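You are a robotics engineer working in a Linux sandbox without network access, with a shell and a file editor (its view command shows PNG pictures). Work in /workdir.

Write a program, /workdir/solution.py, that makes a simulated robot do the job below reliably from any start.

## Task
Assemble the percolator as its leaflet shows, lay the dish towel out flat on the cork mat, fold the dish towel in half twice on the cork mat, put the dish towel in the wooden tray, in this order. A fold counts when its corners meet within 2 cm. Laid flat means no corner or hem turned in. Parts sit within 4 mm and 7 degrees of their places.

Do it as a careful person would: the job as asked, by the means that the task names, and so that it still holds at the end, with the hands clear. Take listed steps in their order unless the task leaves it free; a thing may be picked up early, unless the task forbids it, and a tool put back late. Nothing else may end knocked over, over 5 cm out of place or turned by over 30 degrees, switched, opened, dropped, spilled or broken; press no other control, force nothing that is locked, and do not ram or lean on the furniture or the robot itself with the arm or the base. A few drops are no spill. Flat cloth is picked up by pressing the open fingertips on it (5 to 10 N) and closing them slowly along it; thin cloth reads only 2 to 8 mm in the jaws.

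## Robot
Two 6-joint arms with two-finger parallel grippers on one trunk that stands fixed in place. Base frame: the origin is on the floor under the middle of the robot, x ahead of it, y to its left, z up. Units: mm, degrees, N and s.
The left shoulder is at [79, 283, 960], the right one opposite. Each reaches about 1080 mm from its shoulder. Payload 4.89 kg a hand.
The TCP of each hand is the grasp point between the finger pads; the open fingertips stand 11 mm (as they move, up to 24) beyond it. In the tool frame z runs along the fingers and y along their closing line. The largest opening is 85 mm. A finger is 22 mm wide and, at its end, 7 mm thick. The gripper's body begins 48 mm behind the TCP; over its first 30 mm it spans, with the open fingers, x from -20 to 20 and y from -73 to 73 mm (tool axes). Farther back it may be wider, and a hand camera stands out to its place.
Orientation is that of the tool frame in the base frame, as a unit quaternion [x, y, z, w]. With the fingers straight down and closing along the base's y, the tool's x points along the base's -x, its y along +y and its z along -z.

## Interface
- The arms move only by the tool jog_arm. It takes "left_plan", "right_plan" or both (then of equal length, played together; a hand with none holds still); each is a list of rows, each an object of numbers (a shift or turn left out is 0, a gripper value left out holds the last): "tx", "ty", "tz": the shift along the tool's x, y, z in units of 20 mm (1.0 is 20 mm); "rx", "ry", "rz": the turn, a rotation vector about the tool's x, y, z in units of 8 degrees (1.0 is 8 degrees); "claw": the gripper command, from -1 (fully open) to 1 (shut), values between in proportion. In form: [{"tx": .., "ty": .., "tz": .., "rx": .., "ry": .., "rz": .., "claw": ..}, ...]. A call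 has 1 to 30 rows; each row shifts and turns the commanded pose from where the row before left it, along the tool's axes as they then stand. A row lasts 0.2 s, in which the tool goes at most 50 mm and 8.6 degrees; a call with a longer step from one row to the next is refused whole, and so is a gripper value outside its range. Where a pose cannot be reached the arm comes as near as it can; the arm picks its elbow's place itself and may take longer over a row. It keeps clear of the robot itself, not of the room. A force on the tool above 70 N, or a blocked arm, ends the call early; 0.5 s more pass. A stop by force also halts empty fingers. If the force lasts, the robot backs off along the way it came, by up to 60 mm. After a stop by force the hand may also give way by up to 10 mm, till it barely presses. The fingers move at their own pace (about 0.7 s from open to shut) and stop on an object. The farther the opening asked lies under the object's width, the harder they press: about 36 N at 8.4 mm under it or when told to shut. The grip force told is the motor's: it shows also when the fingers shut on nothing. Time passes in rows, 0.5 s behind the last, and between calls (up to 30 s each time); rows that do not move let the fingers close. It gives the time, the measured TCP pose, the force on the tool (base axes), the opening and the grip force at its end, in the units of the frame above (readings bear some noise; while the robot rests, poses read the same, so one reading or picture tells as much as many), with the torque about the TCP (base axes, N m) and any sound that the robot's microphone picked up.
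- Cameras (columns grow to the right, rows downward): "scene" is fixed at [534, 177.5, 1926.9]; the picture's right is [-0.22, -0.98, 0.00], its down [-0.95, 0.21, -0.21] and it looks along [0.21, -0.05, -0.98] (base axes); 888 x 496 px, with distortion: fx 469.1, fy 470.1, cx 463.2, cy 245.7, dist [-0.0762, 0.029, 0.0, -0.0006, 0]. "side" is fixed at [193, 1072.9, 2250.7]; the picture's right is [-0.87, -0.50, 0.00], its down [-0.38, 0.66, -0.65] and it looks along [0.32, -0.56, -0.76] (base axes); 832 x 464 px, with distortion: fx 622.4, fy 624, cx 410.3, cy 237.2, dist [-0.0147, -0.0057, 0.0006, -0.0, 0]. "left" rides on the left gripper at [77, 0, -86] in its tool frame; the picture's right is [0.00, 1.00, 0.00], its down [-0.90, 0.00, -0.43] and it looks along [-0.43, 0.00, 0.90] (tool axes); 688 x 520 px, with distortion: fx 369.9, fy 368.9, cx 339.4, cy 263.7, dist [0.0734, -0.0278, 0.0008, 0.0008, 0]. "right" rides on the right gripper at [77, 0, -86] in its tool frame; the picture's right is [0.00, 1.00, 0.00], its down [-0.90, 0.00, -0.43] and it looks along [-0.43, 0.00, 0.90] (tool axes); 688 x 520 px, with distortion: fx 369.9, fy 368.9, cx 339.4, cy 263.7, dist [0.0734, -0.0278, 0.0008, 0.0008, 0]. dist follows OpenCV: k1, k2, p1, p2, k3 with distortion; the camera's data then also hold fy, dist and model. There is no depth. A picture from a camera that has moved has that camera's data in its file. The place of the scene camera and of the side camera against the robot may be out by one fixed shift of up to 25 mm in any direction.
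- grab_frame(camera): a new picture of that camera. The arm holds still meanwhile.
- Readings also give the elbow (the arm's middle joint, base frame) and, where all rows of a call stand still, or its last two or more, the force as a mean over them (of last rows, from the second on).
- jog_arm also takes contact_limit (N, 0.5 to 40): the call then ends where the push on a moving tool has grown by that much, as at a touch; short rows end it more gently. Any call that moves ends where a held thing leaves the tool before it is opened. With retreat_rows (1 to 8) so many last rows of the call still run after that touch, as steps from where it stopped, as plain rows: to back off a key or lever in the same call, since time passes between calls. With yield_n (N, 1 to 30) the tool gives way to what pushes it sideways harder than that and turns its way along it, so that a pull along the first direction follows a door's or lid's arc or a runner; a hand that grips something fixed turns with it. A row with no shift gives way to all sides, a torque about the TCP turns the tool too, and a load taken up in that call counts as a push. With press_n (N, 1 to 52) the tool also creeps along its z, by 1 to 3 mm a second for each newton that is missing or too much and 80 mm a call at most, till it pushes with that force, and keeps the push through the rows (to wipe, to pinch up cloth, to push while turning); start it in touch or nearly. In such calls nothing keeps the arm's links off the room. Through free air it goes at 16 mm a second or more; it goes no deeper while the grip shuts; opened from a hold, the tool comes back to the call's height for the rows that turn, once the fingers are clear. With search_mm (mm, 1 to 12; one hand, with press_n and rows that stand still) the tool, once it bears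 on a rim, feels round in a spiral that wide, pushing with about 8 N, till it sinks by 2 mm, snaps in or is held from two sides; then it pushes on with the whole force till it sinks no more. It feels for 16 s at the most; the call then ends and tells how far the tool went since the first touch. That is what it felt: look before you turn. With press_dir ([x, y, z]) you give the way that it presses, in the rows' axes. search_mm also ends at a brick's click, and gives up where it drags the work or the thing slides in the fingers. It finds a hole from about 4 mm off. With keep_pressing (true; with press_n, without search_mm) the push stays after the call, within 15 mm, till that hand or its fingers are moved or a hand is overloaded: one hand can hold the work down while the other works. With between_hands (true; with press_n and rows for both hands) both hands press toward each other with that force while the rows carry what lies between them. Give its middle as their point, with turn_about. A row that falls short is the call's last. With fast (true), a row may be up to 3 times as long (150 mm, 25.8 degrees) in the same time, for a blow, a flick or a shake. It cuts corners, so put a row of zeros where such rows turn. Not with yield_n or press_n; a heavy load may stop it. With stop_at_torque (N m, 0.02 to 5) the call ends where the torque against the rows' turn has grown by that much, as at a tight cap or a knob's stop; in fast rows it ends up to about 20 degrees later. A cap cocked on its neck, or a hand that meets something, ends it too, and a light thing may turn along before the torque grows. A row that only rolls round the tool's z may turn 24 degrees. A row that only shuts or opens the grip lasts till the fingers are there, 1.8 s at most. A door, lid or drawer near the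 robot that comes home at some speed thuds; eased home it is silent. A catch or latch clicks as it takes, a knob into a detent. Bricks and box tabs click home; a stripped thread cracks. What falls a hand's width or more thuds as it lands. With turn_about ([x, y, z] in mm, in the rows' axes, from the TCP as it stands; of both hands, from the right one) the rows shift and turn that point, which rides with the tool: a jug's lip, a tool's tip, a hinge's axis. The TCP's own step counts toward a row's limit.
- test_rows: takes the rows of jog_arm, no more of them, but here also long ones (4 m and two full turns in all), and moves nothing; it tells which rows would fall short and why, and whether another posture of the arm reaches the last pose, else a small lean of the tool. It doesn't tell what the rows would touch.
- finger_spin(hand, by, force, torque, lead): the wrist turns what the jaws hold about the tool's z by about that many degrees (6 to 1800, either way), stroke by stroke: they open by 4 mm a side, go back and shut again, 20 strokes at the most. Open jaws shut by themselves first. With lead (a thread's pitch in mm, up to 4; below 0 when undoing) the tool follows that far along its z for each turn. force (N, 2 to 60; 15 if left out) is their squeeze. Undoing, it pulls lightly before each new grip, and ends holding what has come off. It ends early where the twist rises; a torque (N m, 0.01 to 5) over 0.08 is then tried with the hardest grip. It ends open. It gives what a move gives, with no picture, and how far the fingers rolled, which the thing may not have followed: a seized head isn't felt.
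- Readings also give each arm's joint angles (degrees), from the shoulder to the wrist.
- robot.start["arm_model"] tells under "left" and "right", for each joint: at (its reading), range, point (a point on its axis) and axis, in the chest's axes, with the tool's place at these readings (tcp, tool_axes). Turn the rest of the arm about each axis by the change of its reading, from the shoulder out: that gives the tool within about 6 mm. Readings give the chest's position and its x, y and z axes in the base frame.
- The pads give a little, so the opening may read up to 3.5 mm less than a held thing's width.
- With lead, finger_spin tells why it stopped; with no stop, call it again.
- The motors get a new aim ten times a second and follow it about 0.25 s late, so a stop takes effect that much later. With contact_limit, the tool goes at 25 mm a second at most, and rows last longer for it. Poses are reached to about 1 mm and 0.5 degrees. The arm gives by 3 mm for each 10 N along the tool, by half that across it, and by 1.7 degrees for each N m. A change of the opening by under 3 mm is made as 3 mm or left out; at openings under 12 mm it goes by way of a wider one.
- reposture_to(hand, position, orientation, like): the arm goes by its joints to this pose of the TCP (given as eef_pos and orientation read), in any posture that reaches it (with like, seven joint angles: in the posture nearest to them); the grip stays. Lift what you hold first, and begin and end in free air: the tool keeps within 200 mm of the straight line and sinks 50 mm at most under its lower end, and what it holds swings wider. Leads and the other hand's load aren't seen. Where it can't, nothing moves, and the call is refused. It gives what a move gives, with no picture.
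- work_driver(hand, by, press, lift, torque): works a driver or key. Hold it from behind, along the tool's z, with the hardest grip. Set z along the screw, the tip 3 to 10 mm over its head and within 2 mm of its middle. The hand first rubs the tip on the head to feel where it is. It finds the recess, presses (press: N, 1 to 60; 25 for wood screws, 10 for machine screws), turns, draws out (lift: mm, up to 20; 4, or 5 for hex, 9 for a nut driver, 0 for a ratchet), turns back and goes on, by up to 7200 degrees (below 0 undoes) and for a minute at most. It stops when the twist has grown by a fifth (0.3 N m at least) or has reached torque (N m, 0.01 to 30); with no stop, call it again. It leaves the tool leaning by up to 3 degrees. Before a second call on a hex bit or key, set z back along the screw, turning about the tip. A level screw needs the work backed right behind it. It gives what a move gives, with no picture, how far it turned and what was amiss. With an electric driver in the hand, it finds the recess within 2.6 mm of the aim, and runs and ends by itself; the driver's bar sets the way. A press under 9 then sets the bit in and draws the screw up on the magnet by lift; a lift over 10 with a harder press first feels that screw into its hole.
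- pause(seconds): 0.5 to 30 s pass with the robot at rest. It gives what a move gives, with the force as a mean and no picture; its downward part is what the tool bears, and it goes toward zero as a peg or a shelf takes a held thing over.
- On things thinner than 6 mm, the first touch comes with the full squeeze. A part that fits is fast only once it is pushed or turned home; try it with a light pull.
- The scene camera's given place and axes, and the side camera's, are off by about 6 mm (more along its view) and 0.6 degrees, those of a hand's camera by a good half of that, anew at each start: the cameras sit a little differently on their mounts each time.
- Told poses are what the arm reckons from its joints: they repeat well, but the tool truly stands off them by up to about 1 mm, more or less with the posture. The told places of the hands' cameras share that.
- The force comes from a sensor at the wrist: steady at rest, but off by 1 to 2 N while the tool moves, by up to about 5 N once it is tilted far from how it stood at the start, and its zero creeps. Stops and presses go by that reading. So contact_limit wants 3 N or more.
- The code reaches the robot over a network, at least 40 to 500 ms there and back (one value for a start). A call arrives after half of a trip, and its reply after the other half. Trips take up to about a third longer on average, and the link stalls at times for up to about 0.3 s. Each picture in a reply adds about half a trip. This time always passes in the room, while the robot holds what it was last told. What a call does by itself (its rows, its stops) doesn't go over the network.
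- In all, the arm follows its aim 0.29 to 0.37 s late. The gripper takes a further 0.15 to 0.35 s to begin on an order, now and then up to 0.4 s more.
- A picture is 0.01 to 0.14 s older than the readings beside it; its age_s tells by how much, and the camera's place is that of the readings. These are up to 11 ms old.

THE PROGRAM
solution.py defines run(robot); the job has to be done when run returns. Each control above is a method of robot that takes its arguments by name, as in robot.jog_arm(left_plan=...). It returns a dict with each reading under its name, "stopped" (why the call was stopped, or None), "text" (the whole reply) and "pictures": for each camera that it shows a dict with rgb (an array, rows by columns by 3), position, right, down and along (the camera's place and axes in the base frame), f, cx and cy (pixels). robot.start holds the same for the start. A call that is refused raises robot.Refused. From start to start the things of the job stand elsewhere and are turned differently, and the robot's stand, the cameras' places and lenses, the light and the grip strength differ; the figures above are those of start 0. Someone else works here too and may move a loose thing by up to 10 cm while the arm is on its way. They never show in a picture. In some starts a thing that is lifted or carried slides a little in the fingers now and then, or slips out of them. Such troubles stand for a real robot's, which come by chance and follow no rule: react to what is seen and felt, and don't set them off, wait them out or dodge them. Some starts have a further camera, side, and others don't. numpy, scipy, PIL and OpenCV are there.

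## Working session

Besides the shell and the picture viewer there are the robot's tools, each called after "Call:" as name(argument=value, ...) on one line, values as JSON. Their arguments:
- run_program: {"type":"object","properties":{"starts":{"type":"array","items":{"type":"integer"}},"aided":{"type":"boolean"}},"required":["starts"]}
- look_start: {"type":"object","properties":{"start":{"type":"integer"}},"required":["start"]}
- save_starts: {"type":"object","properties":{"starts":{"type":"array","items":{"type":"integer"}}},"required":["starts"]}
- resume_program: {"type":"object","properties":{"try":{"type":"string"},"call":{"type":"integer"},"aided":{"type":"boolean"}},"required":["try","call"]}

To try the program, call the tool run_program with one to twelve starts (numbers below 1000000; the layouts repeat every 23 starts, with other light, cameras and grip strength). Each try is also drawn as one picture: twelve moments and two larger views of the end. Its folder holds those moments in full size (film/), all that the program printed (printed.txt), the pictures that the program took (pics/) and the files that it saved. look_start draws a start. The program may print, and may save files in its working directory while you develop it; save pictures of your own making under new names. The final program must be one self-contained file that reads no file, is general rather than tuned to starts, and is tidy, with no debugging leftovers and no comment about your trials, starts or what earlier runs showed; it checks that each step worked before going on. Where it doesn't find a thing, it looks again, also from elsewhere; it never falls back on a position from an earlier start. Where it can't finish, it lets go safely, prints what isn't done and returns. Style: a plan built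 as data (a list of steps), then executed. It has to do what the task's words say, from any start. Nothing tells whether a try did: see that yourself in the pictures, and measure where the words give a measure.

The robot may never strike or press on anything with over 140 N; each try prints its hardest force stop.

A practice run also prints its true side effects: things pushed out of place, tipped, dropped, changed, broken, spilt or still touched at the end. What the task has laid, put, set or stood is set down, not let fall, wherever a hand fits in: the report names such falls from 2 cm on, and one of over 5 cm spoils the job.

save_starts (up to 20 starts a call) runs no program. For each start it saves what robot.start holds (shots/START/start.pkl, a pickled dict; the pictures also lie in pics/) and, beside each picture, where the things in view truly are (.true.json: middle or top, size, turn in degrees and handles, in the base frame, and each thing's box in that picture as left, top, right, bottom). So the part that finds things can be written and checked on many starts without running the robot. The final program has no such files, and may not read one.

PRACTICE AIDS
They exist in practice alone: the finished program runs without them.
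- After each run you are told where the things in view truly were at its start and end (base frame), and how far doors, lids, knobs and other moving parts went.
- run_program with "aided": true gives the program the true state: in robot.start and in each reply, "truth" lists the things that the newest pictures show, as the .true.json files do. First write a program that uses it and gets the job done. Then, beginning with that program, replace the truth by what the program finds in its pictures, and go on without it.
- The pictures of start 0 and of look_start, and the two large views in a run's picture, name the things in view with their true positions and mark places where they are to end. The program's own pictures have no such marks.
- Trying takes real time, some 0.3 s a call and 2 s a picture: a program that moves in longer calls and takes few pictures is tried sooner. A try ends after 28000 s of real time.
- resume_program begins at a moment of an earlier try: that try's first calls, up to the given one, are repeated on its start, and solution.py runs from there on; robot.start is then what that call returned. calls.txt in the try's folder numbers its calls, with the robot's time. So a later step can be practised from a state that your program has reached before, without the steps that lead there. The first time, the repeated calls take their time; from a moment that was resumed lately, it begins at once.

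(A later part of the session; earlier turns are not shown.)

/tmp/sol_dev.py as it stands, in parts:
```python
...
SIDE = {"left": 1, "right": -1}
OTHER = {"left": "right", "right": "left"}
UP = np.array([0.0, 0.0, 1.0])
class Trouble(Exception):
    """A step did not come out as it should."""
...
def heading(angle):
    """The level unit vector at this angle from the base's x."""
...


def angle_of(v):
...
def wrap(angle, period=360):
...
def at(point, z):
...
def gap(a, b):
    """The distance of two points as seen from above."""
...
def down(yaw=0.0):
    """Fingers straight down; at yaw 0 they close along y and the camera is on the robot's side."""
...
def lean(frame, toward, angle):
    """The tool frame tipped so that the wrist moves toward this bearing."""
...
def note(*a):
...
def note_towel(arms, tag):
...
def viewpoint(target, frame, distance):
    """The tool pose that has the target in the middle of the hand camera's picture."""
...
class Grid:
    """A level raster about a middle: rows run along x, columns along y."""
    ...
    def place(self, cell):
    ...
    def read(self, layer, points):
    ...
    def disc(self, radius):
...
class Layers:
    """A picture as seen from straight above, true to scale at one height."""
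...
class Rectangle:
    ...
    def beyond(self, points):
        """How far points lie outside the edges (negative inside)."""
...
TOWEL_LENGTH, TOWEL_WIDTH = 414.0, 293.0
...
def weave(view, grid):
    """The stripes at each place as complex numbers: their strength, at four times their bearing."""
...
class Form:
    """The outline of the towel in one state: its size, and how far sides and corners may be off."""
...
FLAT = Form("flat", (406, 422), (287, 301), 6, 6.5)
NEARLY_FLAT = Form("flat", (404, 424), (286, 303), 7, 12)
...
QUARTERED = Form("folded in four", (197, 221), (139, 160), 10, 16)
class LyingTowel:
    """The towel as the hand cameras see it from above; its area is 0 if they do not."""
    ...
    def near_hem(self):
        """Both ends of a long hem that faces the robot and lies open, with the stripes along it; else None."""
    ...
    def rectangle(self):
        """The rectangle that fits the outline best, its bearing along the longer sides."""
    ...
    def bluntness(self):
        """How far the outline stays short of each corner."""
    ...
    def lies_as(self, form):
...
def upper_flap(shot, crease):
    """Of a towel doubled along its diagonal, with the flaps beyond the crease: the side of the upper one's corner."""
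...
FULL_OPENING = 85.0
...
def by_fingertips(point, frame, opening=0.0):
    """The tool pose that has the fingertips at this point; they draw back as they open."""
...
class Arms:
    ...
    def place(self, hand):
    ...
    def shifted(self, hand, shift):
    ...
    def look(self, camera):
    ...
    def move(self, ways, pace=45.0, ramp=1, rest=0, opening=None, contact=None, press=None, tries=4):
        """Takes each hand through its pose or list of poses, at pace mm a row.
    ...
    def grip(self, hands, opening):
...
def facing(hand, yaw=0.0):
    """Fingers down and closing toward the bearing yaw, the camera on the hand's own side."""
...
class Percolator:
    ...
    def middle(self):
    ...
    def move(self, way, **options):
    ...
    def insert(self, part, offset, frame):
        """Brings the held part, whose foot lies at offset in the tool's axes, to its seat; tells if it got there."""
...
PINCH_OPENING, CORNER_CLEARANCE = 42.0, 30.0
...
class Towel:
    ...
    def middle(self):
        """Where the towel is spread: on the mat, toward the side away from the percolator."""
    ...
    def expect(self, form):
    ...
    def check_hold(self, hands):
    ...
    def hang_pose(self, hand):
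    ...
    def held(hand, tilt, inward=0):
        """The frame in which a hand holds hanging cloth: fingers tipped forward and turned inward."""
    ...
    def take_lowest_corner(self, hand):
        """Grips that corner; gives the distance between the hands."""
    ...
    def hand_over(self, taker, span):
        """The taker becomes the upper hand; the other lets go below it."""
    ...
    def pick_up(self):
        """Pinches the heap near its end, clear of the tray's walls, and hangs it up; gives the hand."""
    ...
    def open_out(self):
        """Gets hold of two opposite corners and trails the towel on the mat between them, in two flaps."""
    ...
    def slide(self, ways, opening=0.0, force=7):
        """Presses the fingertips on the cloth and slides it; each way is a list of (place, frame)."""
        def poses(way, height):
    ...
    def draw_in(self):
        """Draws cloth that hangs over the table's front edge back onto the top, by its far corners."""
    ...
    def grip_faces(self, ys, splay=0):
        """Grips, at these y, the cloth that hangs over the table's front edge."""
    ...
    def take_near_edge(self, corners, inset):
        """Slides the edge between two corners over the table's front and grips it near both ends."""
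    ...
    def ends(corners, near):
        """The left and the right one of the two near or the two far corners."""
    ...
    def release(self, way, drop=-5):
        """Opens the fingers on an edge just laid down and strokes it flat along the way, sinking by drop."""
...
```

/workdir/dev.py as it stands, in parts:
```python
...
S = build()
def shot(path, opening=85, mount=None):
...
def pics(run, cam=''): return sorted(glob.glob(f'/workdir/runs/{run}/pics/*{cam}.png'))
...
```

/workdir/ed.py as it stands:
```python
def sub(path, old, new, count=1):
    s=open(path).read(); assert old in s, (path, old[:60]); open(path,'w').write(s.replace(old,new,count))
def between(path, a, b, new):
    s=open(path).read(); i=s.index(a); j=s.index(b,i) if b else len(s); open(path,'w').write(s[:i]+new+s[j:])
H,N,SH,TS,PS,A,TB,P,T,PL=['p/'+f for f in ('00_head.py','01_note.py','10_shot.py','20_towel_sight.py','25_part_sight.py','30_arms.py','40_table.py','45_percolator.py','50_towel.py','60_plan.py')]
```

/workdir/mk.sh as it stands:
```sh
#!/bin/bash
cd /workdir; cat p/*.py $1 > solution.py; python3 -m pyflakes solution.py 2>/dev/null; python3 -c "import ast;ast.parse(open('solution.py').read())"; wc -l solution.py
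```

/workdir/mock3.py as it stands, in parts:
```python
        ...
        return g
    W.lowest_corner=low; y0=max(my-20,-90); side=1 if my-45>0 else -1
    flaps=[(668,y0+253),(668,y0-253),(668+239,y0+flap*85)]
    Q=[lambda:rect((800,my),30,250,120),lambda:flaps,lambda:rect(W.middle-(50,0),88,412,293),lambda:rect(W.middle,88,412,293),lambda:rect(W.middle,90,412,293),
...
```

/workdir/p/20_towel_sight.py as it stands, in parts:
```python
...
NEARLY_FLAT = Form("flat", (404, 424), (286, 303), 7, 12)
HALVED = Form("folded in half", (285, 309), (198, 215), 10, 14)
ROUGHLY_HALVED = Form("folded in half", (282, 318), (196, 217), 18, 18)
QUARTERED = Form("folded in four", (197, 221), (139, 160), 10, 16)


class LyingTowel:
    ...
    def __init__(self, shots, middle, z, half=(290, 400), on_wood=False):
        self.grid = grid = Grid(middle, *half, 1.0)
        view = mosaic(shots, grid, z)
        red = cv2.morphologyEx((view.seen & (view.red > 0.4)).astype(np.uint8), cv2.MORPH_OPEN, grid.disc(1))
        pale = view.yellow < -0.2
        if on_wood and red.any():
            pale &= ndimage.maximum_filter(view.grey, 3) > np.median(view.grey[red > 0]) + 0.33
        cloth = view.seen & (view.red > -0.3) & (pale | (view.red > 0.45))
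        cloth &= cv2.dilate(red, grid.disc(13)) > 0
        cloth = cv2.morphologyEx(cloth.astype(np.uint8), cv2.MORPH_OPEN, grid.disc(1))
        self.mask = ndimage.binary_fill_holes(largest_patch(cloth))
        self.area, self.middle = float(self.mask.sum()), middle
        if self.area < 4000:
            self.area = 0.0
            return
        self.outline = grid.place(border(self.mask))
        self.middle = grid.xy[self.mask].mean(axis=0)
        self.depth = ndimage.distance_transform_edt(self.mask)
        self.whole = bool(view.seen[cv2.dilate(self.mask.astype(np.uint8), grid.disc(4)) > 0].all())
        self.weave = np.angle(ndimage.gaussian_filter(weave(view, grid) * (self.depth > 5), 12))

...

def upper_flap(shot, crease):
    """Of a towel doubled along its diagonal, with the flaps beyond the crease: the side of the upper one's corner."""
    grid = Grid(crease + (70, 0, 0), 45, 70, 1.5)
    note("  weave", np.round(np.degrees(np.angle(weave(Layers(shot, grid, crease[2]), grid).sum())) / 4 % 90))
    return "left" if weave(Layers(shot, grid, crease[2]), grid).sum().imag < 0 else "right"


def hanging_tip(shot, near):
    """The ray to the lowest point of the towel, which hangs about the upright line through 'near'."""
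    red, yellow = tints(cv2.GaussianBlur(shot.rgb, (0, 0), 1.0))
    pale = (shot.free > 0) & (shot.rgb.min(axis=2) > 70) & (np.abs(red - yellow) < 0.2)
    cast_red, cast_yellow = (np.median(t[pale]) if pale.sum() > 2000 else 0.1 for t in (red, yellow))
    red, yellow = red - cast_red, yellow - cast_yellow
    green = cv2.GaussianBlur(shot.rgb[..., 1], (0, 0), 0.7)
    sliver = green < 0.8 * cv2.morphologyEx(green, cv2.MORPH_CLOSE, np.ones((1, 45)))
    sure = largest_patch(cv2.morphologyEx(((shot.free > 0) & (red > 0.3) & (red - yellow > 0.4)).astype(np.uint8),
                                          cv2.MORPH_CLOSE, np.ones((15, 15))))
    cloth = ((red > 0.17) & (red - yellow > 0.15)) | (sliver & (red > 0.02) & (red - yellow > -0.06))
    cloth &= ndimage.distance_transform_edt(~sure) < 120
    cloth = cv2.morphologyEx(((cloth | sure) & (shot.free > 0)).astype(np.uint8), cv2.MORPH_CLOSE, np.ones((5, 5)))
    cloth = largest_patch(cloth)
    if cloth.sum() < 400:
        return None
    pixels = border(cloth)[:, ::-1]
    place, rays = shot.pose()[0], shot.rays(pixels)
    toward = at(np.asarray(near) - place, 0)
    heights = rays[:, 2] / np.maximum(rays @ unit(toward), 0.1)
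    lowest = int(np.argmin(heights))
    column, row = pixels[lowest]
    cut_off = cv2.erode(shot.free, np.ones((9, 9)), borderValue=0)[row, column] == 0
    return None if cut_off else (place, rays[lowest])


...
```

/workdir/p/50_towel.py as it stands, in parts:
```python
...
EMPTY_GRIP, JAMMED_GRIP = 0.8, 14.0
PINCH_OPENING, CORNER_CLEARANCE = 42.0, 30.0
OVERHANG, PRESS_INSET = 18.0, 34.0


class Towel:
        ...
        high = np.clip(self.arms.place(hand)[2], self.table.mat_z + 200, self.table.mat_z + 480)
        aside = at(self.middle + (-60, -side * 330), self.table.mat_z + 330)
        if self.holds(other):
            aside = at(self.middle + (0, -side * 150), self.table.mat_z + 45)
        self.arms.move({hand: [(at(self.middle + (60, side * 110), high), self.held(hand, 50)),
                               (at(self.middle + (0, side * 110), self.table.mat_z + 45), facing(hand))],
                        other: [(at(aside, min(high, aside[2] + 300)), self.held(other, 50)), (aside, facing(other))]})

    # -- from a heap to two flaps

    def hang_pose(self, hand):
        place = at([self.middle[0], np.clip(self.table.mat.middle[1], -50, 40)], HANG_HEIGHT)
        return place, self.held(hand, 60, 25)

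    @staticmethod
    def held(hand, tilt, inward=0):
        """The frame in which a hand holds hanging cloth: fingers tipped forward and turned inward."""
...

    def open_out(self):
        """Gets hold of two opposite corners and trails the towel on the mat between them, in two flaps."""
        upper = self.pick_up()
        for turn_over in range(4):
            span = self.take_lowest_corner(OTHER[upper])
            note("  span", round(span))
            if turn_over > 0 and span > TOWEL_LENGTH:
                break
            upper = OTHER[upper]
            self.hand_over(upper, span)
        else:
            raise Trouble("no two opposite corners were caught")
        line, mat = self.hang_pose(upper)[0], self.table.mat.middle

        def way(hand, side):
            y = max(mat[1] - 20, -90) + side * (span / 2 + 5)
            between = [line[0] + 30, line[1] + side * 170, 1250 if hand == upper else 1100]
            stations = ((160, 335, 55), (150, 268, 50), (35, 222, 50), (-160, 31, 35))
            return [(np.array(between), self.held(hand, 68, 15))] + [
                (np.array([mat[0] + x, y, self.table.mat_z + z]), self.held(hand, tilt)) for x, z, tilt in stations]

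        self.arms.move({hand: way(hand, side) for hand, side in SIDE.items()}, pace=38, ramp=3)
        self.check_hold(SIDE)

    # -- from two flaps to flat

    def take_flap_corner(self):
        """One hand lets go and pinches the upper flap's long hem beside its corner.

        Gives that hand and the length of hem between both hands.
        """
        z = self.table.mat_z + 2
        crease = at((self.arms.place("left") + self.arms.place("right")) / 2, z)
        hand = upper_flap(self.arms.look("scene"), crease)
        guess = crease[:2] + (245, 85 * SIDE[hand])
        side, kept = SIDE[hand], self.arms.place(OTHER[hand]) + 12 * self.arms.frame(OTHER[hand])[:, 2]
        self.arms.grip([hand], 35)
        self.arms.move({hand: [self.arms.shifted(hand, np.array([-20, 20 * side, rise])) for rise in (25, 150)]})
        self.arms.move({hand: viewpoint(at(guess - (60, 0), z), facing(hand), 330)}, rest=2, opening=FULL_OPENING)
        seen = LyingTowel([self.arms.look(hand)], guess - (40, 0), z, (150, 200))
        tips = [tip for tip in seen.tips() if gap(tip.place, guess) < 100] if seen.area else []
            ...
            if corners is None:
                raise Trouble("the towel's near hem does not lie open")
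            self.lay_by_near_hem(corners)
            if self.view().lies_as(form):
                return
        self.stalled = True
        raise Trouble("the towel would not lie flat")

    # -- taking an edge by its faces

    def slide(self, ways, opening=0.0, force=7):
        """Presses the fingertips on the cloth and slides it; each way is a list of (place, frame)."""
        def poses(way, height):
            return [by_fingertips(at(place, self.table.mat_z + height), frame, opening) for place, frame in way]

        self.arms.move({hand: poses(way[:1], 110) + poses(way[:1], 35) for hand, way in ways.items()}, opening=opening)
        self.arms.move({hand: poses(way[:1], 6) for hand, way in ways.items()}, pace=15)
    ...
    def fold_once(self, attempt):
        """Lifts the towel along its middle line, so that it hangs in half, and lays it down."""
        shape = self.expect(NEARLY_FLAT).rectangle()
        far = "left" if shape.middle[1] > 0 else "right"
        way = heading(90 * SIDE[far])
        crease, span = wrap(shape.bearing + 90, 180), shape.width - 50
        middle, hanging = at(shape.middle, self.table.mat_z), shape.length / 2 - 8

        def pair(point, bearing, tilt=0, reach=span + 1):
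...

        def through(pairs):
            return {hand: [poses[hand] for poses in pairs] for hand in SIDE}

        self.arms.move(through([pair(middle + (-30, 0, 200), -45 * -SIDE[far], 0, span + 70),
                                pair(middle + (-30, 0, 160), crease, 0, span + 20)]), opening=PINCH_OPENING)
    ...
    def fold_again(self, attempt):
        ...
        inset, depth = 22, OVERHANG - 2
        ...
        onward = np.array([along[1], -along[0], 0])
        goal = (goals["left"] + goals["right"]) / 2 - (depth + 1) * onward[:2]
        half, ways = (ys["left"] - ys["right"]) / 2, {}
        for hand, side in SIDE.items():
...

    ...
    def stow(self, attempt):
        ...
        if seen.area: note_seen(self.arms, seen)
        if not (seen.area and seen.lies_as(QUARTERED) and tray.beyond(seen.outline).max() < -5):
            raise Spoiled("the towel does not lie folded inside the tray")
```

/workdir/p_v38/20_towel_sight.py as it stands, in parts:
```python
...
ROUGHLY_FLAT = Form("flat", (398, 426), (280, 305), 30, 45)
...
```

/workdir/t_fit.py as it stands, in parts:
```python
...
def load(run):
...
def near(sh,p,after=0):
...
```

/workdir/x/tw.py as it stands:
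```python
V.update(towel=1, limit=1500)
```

View /workdir/v/m.png

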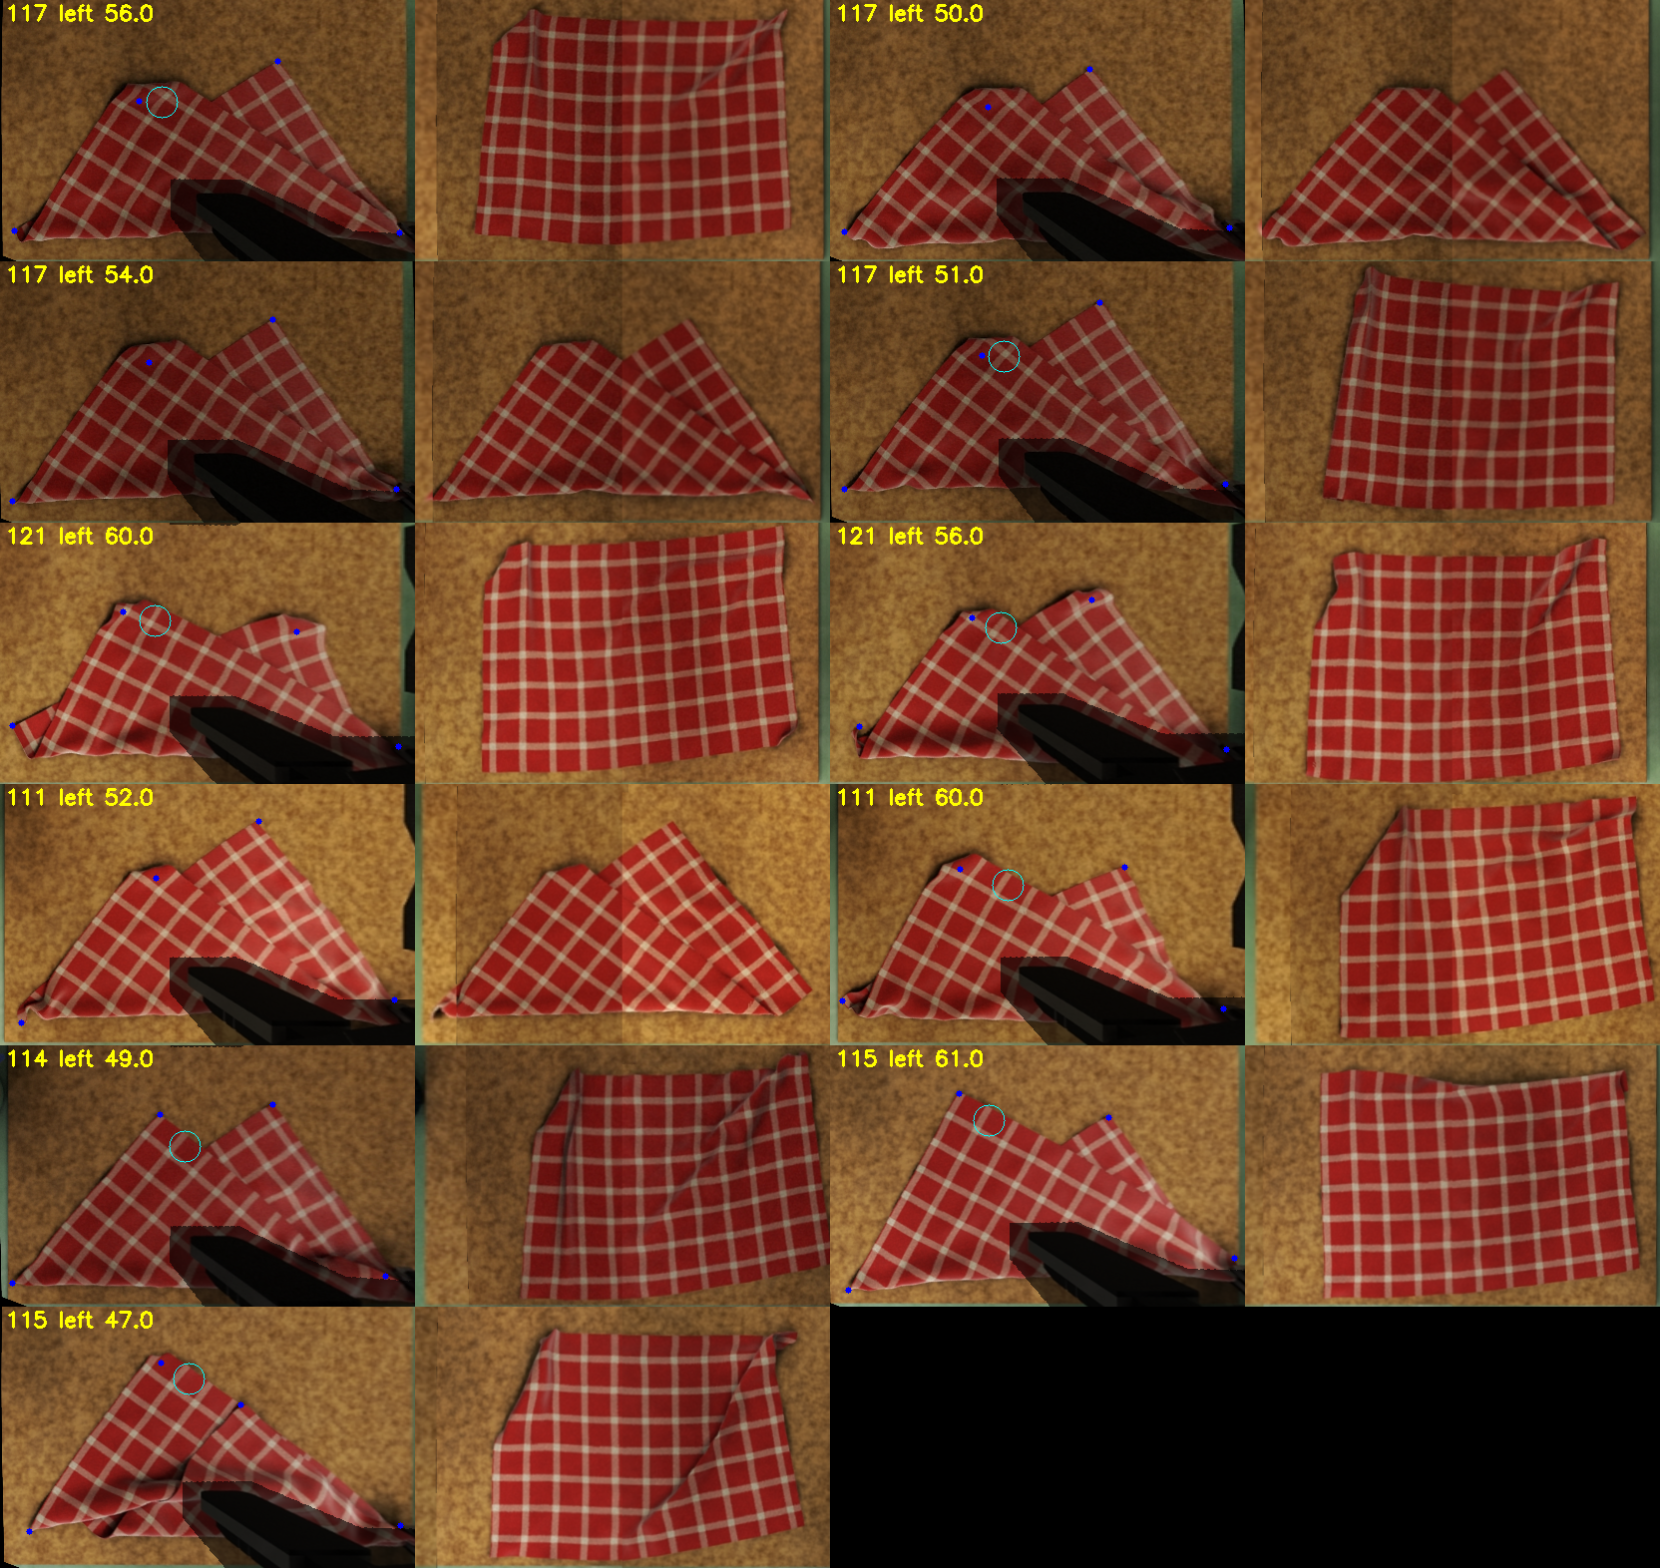

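```bash
cd /workdir; grep -h -B2 "^TOWEL taut" runs/038_*/log.txt | grep -v "^--\|  taut" | cut -c1-120 | head -30
```

```text
 . open_out r985 t282  l[960,218,1080] w2.0 r[959,-280,1079] w2.0
TOWEL taut [[961,-293,1078],[985,-109,871],[965,233,1076],[978,47,856]] 0.16 1085.0 spread 526
 . open_out r2428 t602  l[959,224,1079] w1.7 r[958,-287,1078] w1.7
TOWEL taut [[940,88,881],[974,240,1068],[982,-122,870],[982,-281,1061]] 0.23 1090.0 spread 521
 . open_out r859 t236  l[959,217,1078] w1.6 r[959,-280,1079] w1.6
TOWEL taut [[976,-294,1067],[956,-116,890],[963,230,1075],[985,60,851]] 0.2 1090.0 spread 524
 . open_out r2171 t511  l[958,213,1078] w1.6 r[960,-276,1079] w2.0
TOWEL taut [[977,-288,1068],[985,-103,891],[967,229,1072],[956,32,855]] 0.16 1086.0 spread 517
 . open_out r2729 t615  l[958,217,1079] w1.6 r[959,-279,1079] w1.6
TOWEL taut [[973,-293,1069],[988,-88,878],[963,232,1075],[970,38,878]] 0.16 1091.0 spread 525
 . open_out r1381 t349  l[959,216,1079] w2.0 r[959,-275,1080] w1.7
TOWEL taut [[969,-290,1073],[1001,-62,989],[972,229,1069],[978,78,908]] 0.25 1094.0 spread 519
 . open_out r2647 t636  l[959,213,1080] w2.0 r[959,-274,1081] w1.7
TOWEL taut [[974,-287,1069],[985,-115,861],[973,226,1070],[973,44,885]] 0.18 1088.0 spread 513
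 . open_out r808 t248  l[960,225,1080] w1.5 r[960,-285,1079] w1.5
TOWEL taut [[962,-302,1078],[955,-109,900],[971,239,1043],[982,30,847]] 0.19 1090.0 spread 542
 . open_out r1706 t504  l[960,216,1079] w2.2 r[958,-278,1078] w1.9
TOWEL taut [[972,-291,1068],[959,-121,880],[954,235,1082],[981,61,856]] 0.18 1088.0 spread 526
 . open_out r2952 t778  l[960,217,1079] w1.9 r[959,-279,1079] w1.5
TOWEL taut [[961,42,845],[981,232,1063],[941,-22,1011],[966,-289,1074]] 0.23 1082.0 spread 521
 . open_out r2828 t685  l[963,157,1080] w1.4 r[962,-316,1079] w2.5
TOWEL taut [[990,-317,1059],[995,-185,866],[976,173,1071],[919,11,883]] 0.26 1092.0 spread 490
 . open_out r810 t240  l[961,221,1081] w1.5 r[959,-282,1080] w2.1
TOWEL taut [[974,-299,1069],[982,-102,858],[975,238,1071],[970,58,895]] 0.18 1081.0 spread 537
 . open_out r1854 t508  l[959,219,1079] w1.6 r[962,-280,1079] w1.9
TOWEL taut [[985,-287,1063],[989,-104,862],[969,234,1072],[979,60,838]] 0.14 1081.0 spread 521
 . open_out r2381 t609  l[961,218,1080] w2.4 r[963,-277,1080] w1.6
TOWEL taut [[970,-291,1076],[1002,-117,902],[971,227,1072],[991,50,849]] 0.17 1087.0 spread 518
 . open_out r2870 t714  l[961,211,1081] w1.6 r[960,-274,1080] w1.6
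TOWEL taut [[974,-287,1071],[940,-56,1036],[973,226,1072],[932,114,1011]] 0.27 1091.0 spread 513
```

```bash
cd /workdir; cat t_st.py; python3 t_st.py 039 4 && echo ok
```

```text
from views import *
import sys,ast
ims=[]
for run in sorted(glob.glob(f'runs/{sys.argv[1]}_*')):
    run=run[5:]; log=open(f'runs/{run}/log.txt').read(); m=np.array([float(x) for x in re.findall(r'calibrate \[(.*?)\]',log)[-1].split()])
    t=np.array([float(x) for x in re.findall(r'tray [\d.]+ \[(.*?)\]',log)[0].split()]); O=re.findall(r'  offset (-?\d+)\n',log)
    Cs=re.findall(r'TOWEL level.*?TOWEL view (\[\[.*?\]\])',log,re.S)
    fs=[f for f in pics(run,'right') if np.linalg.norm(np.array(json.load(open(f[:-4]+'.json'))['position'])-[t[0]-10,t[1]-57,1146])<8]
    for f,o,C in zip(fs,O+['']*9,Cs):
        g=S.Grid(t,140,110,.75); im=np.ascontiguousarray(shot(f,85,m[6:12]).sample(g.points(753))[0])*1.3
        for c in ast.literal_eval(C): cv2.circle(im,tuple(g.cell(c)[::-1].astype(int)),2,(0,255,255),-1)
        im=im[::-1,::-1].copy(); cv2.putText(im,f'{run[9:]} o{o}',(5,20),0,.7,(255,255,0),2); ims.append(im)
show(ims,int(sys.argv[2]),1500); print(len(ims))
8
ok
```

View /workdir/v/m.png

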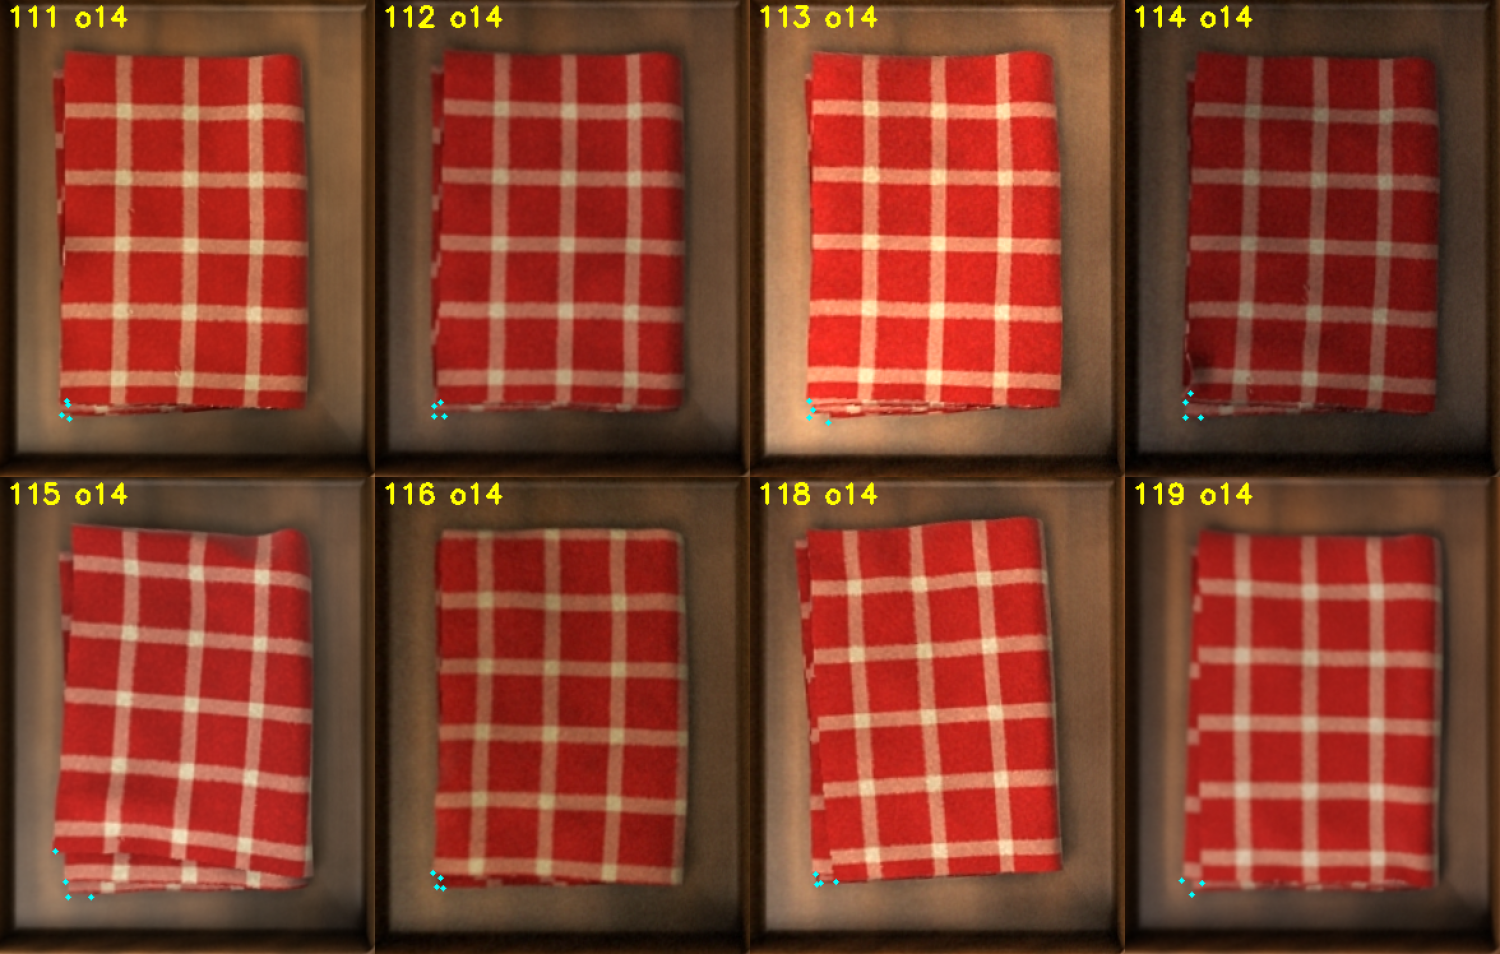

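```bash
cd /workdir; cp -r p p_v39; cat > /tmp/e.py <<'E'
import sys; sys.path.insert(0,'/workdir')
from ed import *
between(T,'    def open_out(self):','    # -- taking an edge','''    def open_out(self):
        """Gets hold of two opposite corners; gives the distance between the hands."""
        upper = self.pick_up()
        for turn_over in range(4):
            span = self.take_lowest_corner(OTHER[upper])
            note("  span", round(span))
            if turn_over > 0 and span > TOWEL_LENGTH:
                return span
            upper = OTHER[upper]
            self.hand_over(upper, span)
        raise Trouble("no two opposite corners were caught")

    # -- from two corners to flat

    def holding_line(self, x, y, height, span, tilt, cornered=()):
        """Both hands' poses, span apart about y, with the fingertips at this height over the mat.

        A hand that holds a corner caught hanging leans inward, so that the cloth leaves its fingers downward.
        """
        return {hand: by_fingertips(np.array([x, y + side * span / 2, self.table.mat_z + height]),
                                    lean(self.held(hand, tilt), -90 * side, 22 * (hand in cornered)))
                for hand, side in SIDE.items()}

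    def draw_over_edge(self, lift, y, span, end, height, cornered=()):
        """Takes the towel through the poses 'lift', lets it hang before the table and draws it onto the mat.

        The table's edge keeps the trailing corners from tucking under.
        """
        front = self.table.front
        lines = [self.holding_line(x, y, z, span, tilt, cornered) for x, z, tilt in (
            (front - 35, TOWEL_WIDTH + 25, 15), (front - 35, 130, 5), (front + 60, 55, -10),
            (end - 45, height + 10, -12), (end, height, -12))]
        self.arms.move(through(lift + lines[:1]), pace=36, ramp=4, rest=3)
        self.spot = self.middle
        note_towel(self.arms, "hung")
        self.arms.move(through(lines[1:]), pace=32, ramp=2)
        self.check_hold(SIDE)

    def lay_in_flaps(self, span):
        """Lays the towel down by its diagonal, so that its two flaps point to the robot."""
        line, y = self.hang_pose("left")[0], self.table.mat.middle[1] - 40
        apart = {hand: (np.array([line[0], line[1] + side * 170, 1250 if self.arms.place(hand)[2] > 1300 else 1120]),
                        self.held(hand, 62, 15)) for hand, side in SIDE.items()}
        level = self.holding_line(self.table.front + 110, y, 400, span + 12, 35, SIDE)
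        self.draw_over_edge([apart, level], y, span + 12, self.table.front + FLAP_LENGTH + 22, 38, SIDE)

    def take_flap_corner(self):
        """One hand lets go, slides the upper flap's corner over the table's edge and grips it; gives that hand."""
        z = self.table.mat_z + 2
        crease = at((self.arms.place("left") + self.arms.place("right")) / 2, z)
        hand = upper_flap(self.arms.look("scene"), crease)
        keeper, guess = OTHER[hand], crease[:2] + (-FLAP_LENGTH, 85 * SIDE[hand])
        self.arms.grip([hand], 35)
        self.arms.move({hand: self.arms.shifted(hand, 130 * UP)})
        self.arms.move({hand: viewpoint(at(guess + (50, 0), z), facing(hand), 330)}, rest=2, opening=FULL_OPENING)
        seen = LyingTowel([self.arms.look(hand)], guess + (50, 0), z, (150, 200))
        note_towel(self.arms, "flaps"); note("  flap", hand, guess, self.arms.place(keeper), [(t.place, round(t.angle), round(gap(t.place, self.arms.place(keeper)))) for t in (seen.tips() if seen.area else []) if gap(t.place, guess) < 130])
        tips = [tip for tip in (seen.tips() if seen.area else []) if gap(tip.place, guess) < 100 and tip.angle < 120
                and TOWEL_LENGTH - 70 < gap(tip.place, self.arms.place(keeper)) < TOWEL_LENGTH + 5]
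        if not tips:
            raise Trouble("no corner of a flap lies free")
        tip = min(tips, key=lambda tip: gap(tip.place, guess) + tip.angle / 2)
        shift, inward = np.array([self.table.front - TIP_OVERHANG - tip.place[0], 0]), heading(tip.inward)[:2]
        press = tip.place + (TIP_OVERHANG + PRESS_INSET - OVERHANG + 1) * inward / max(inward[0], 0.8)
        self.arms.move({keeper: self.arms.shifted(keeper, at(shift, -8))})
        self.slide({hand: [(press, facing(hand)), (press + shift, facing(hand))]})
        note_towel(self.arms, "slid")
        self.grip_faces({hand: tip.place[1] + 15 * inward[1]})
        return hand

    def raised(self, hand):
        """The pose that lifts cloth just gripped at the table's edge."""
        return by_fingertips(np.array([self.table.front, self.arms.place(hand)[1], self.table.mat_z + 130]),
                             self.held(hand, 50))

    def lay_by_hem(self, lift, span, cornered=()):
        """Draws the towel onto the mat by the long hem that the hands hold, and lets it go."""
        end = self.middle[0] + TOWEL_WIDTH / 2 - OVERHANG - 5
        self.draw_over_edge(lift, self.middle[1], span, end, 18, cornered)
        self.release(heading(0), 9)

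    def unfold_flaps(self):
        """Lifts the upper flap's long hem high, so that the lower flap falls open, and lays the towel down."""
        hand = self.take_flap_corner()
        keeper, span = OTHER[hand], TOWEL_LENGTH - 34
        lift = [{hand: self.raised(hand), keeper: self.arms.shifted(keeper, np.array([-30, 0, 100]))},
                self.holding_line(self.table.front + 50, self.middle[1], 480, span, 25, [keeper]),
                self.holding_line(self.table.front - 35, self.middle[1], 470, span, 15, [keeper])]
        self.lay_by_hem(lift, span, [keeper])

    def open_hem(self):
        """The ends of the near hem, if the towel lies open enough to be taken by it; else None."""
        if self.view().area < 0.6 * TOWEL_LENGTH * TOWEL_WIDTH:
            return None
        self.draw_in()
        seen = self.view()
        if seen.lies_as(ROUGHLY_FLAT) and abs(seen.rectangle().bearing) > 55:
            return self.ends(seen.corners(), near=True)
        return seen.near_hem()

    def turn_over(self):
        """Takes the near hem by its faces and spreads the towel again, the other side up."""
        corners = self.open_hem()
        if corners is None:
            raise Trouble("the towel's near hem does not lie open")
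        ys = self.take_near_edge(corners, 16)
        self.grip_faces(ys)
        self.lay_by_hem([{hand: self.raised(hand) for hand in SIDE}], ys["left"] - ys["right"])

    def spread(self, attempt):
        """Works the towel flat: by two opposite corners, then by one long hem, then by the other."""
        if self.stalled or self.open_hem() is None:
            self.stalled = False
            self.lay_in_flaps(self.open_out())
            self.unfold_flaps()
        for form in (FLAT, FLAT, FLAT, NEARLY_FLAT):
            self.turn_over()
            if self.view().lies_as(form):
                return
        self.stalled = True
        raise Trouble("the towel would not lie flat")

''')
sub(T,'''PINCH_OPENING, CORNER_CLEARANCE = 42.0, 30.0
OVERHANG, PRESS_INSET = 18.0, 34.0

''','''PINCH_OPENING = 42.0
OVERHANG, TIP_OVERHANG, PRESS_INSET = 18.0, 22.0, 34.0
FLAP_LENGTH = TOWEL_LENGTH * TOWEL_WIDTH / np.hypot(TOWEL_LENGTH, TOWEL_WIDTH)


def through(pairs):
    """Each hand's way through a list of poses for both hands."""
    return {hand: [poses[hand] for poses in pairs] for hand in SIDE}

''')
sub(T,'''        def through(pairs):
            return {hand: [poses[hand] for poses in pairs] for hand in SIDE}

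''','')
sub(T,'    # -- from a heap to two flaps','    # -- from a heap to two corners')
sub(T,'''        shape = self.expect(NEARLY_FLAT).rectangle()
''','''        seen = self.expect(NEARLY_FLAT)
        shape = seen.rectangle()
''')
sub(T,'''        crease, span = wrap(shape.bearing + 90, 180), shape.width - 50
''','''        near, away = (self.ends(seen.corners(), near) for near in (True, False))
        crease, span = angle_of(near["left"] + away["left"] - near["right"] - away["right"]) - 90, shape.width - 50
        note("  crease", round(crease, 2), round(wrap(shape.bearing + 90, 180), 2), round(angle_of(away["left"] + away["right"] - near["left"] - near["right"]), 2))
''')
sub(T,'''- (depth + 1) * onward[:2]
''','''- (depth + 1) * onward[:2] + 4 * self.open_side * along
''')
sub(T,'seen.lies_as(QUARTERED) and tray','seen.lies_as(STOWED) and tray')
between(TS,'def upper_flap','def hanging_tip','''def upper_flap(shot, crease):
    """Of a towel doubled along its diagonal, the flaps before the crease: the side of the upper one's corner."""
    grid = Grid(crease - (75, 0, 0), 45, 70, 1.5)
    view = Layers(shot, grid, crease[2])
    cloth = cv2.erode((cv2.blur(view.red, (13, 13)) > 0.2).astype(np.uint8), grid.disc(6))
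    note("  weave", np.round(np.degrees(np.angle((weave(view, grid) * cloth).sum())) / 4 % 90), cloth.mean().round(2))
    return "left" if (weave(view, grid) * cloth).sum().imag > 0 else "right"


''')
sub(TS,'HALVED = Form("folded in half", (285, 309), (198, 215), 10, 14)','ROUGHLY_FLAT = Form("flat", (402, 424), (284, 303), 10, 20)\nHALVED = Form("folded in half", (288, 304.5), (200, 214), 7, 9)')
sub(TS,'QUARTERED = Form("folded in four", (197, 221), (139, 160), 10, 16)','QUARTERED = Form("folded in four", (197, 221), (139, 160), 10, 16)\nSTOWED = Form("folded in four", (195, 221), (132, 160), 11, 18)')
between(TS,'        pale = view.yellow < -0.2','        cloth = cv2.morphologyEx(cloth.astype(np.uint8), cv2.MORPH_OPEN','''        if on_wood:
            cloth = cv2.morphologyEx(red, cv2.MORPH_CLOSE, grid.disc(12))
        else:
            cloth = view.seen & (view.red > -0.3) & ((view.yellow < -0.2) | (view.red > 0.45))
            cloth &= cv2.dilate(red, grid.disc(13)) > 0
''')
E
python3 /tmp/e.py; cat > t_st2.py <<'E'
from views import *
import sys,ast
for run in sorted(glob.glob('runs/03[789]_*')):
    run=run[5:]; log=open(f'runs/{run}/log.txt').read(); m=np.array([float(x) for x in re.findall(r'calibrate \[(.*?)\]',log)[-1].split()])
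    t=np.array([float(x) for x in re.findall(r'tray [\d.]+ \[(.*?)\]',log)[0].split()]); Cs=re.findall(r'TOWEL level.*?TOWEL view .*?spread (\d+)',log,re.S)
    fs=[f for f in pics(run,'right') if np.linalg.norm(np.array(json.load(open(f[:-4]+'.json'))['position'])-[t[0]-10,t[1]-57,1146])<8]
    for f,C in zip(fs,Cs):
        s=S.LyingTowel([shot(f,85,m[6:12])],t,m[12]+9,(190,160),True); r=s.rectangle()
        print(run,C,'%.0fx%.0f s%.1f b%.0f'%(r.length,r.width,np.percentile(abs(r.beyond(s.outline)),97),max(s.bluntness())),s.lies_as(S.STOWED))
E
python3 t_st2.py
python3 - <<'E'
import sys; sys.path.insert(0,'/workdir')
from ed import *
sub('mock3.py','y0=max(my-20,-90)','y0=my-40')
sub('mock3.py','flaps=[(668,y0+253),(668,y0-253),(668+239,y0+flap*85)]','flaps=[(850,y0+253),(850,y0-253),(850-239,y0+flap*85)]')
E
python3 mock3.py 2>&1 | sed "s/'//g; s/stretch/st/g; s/: /=/g; s/\.0,/,/g" | cut -c1-170 | grep -v "^fold\|^stow\|^lower"
```

```text
038_start100 19 202x142 s5.1 b3 True
038_start101 14 210x145 s3.3 b9 True
038_start102 22 206x146 s3.4 b13 True
038_start103 14 207x148 s2.8 b3 True
038_start104 25 207x135 s4.5 b13 True
038_start105 15 207x144 s3.4 b11 True
038_start106 14 207x146 s3.9 b9 True
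038_start107 39 207x143 s4.5 b13 True
038_start108 15 206x145 s4.3 b10 True
039_start111 17 209x145 s3.0 b7 True
039_start112 14 207x146 s2.7 b7 True
039_start113 19 209x147 s3.0 b11 True
039_start114 22 206x147 s3.5 b5 True
039_start115 36 197x145 s4.6 b6 True
039_start116 14 202x141 s9.6 b3 True
039_start118 13 208x143 s2.9 b9 True
039_start119 12 206x144 s3.2 b10 True
-110 1
spread t110 {lroll=98.06, lst=801.89, lbend=256.88, l-sing=-0.66, rroll=115.85, rst=803.63, rbend=266.6, r-sing=-0.55, -gap=-256.0}
-110 -1
spread t110 {lroll=98.06, lst=803.87, lbend=256.88, l-sing=-0.67, rroll=115.85, rst=803.64, rbend=266.6, r-sing=-0.55, -gap=-256.0}
-10 1
spread t110 {lroll=99.84, lst=803.63, lbend=266.52, l-sing=-0.62, rroll=112.52, rst=803.23, rbend=267.11, r-sing=-0.6, -gap=-256.0}
-10 -1
spread t110 {lroll=99.84, lst=803.59, lbend=266.52, l-sing=-0.62, rroll=112.52, rst=802.42, rbend=267.95, r-sing=-0.6, -gap=-256.0}
90 1
spread t109 {lroll=115, lst=803.84, lbend=267.95, l-sing=-0.56, rroll=98.49, rst=803.94, rbend=266.56, r-sing=-0.66, -gap=-256.0}
90 -1
spread t109 {lroll=115, lst=803.81, lbend=267.08, l-sing=-0.56, rroll=98.49, rst=803.94, rbend=266.56, r-sing=-0.66, -gap=-256.0}
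```

```bash
cd /workdir; echo "V.update(towel=1, limit=1900)" > x/tw.py; ./mk.sh x/tw.py
```

```text
1655 solution.py
```

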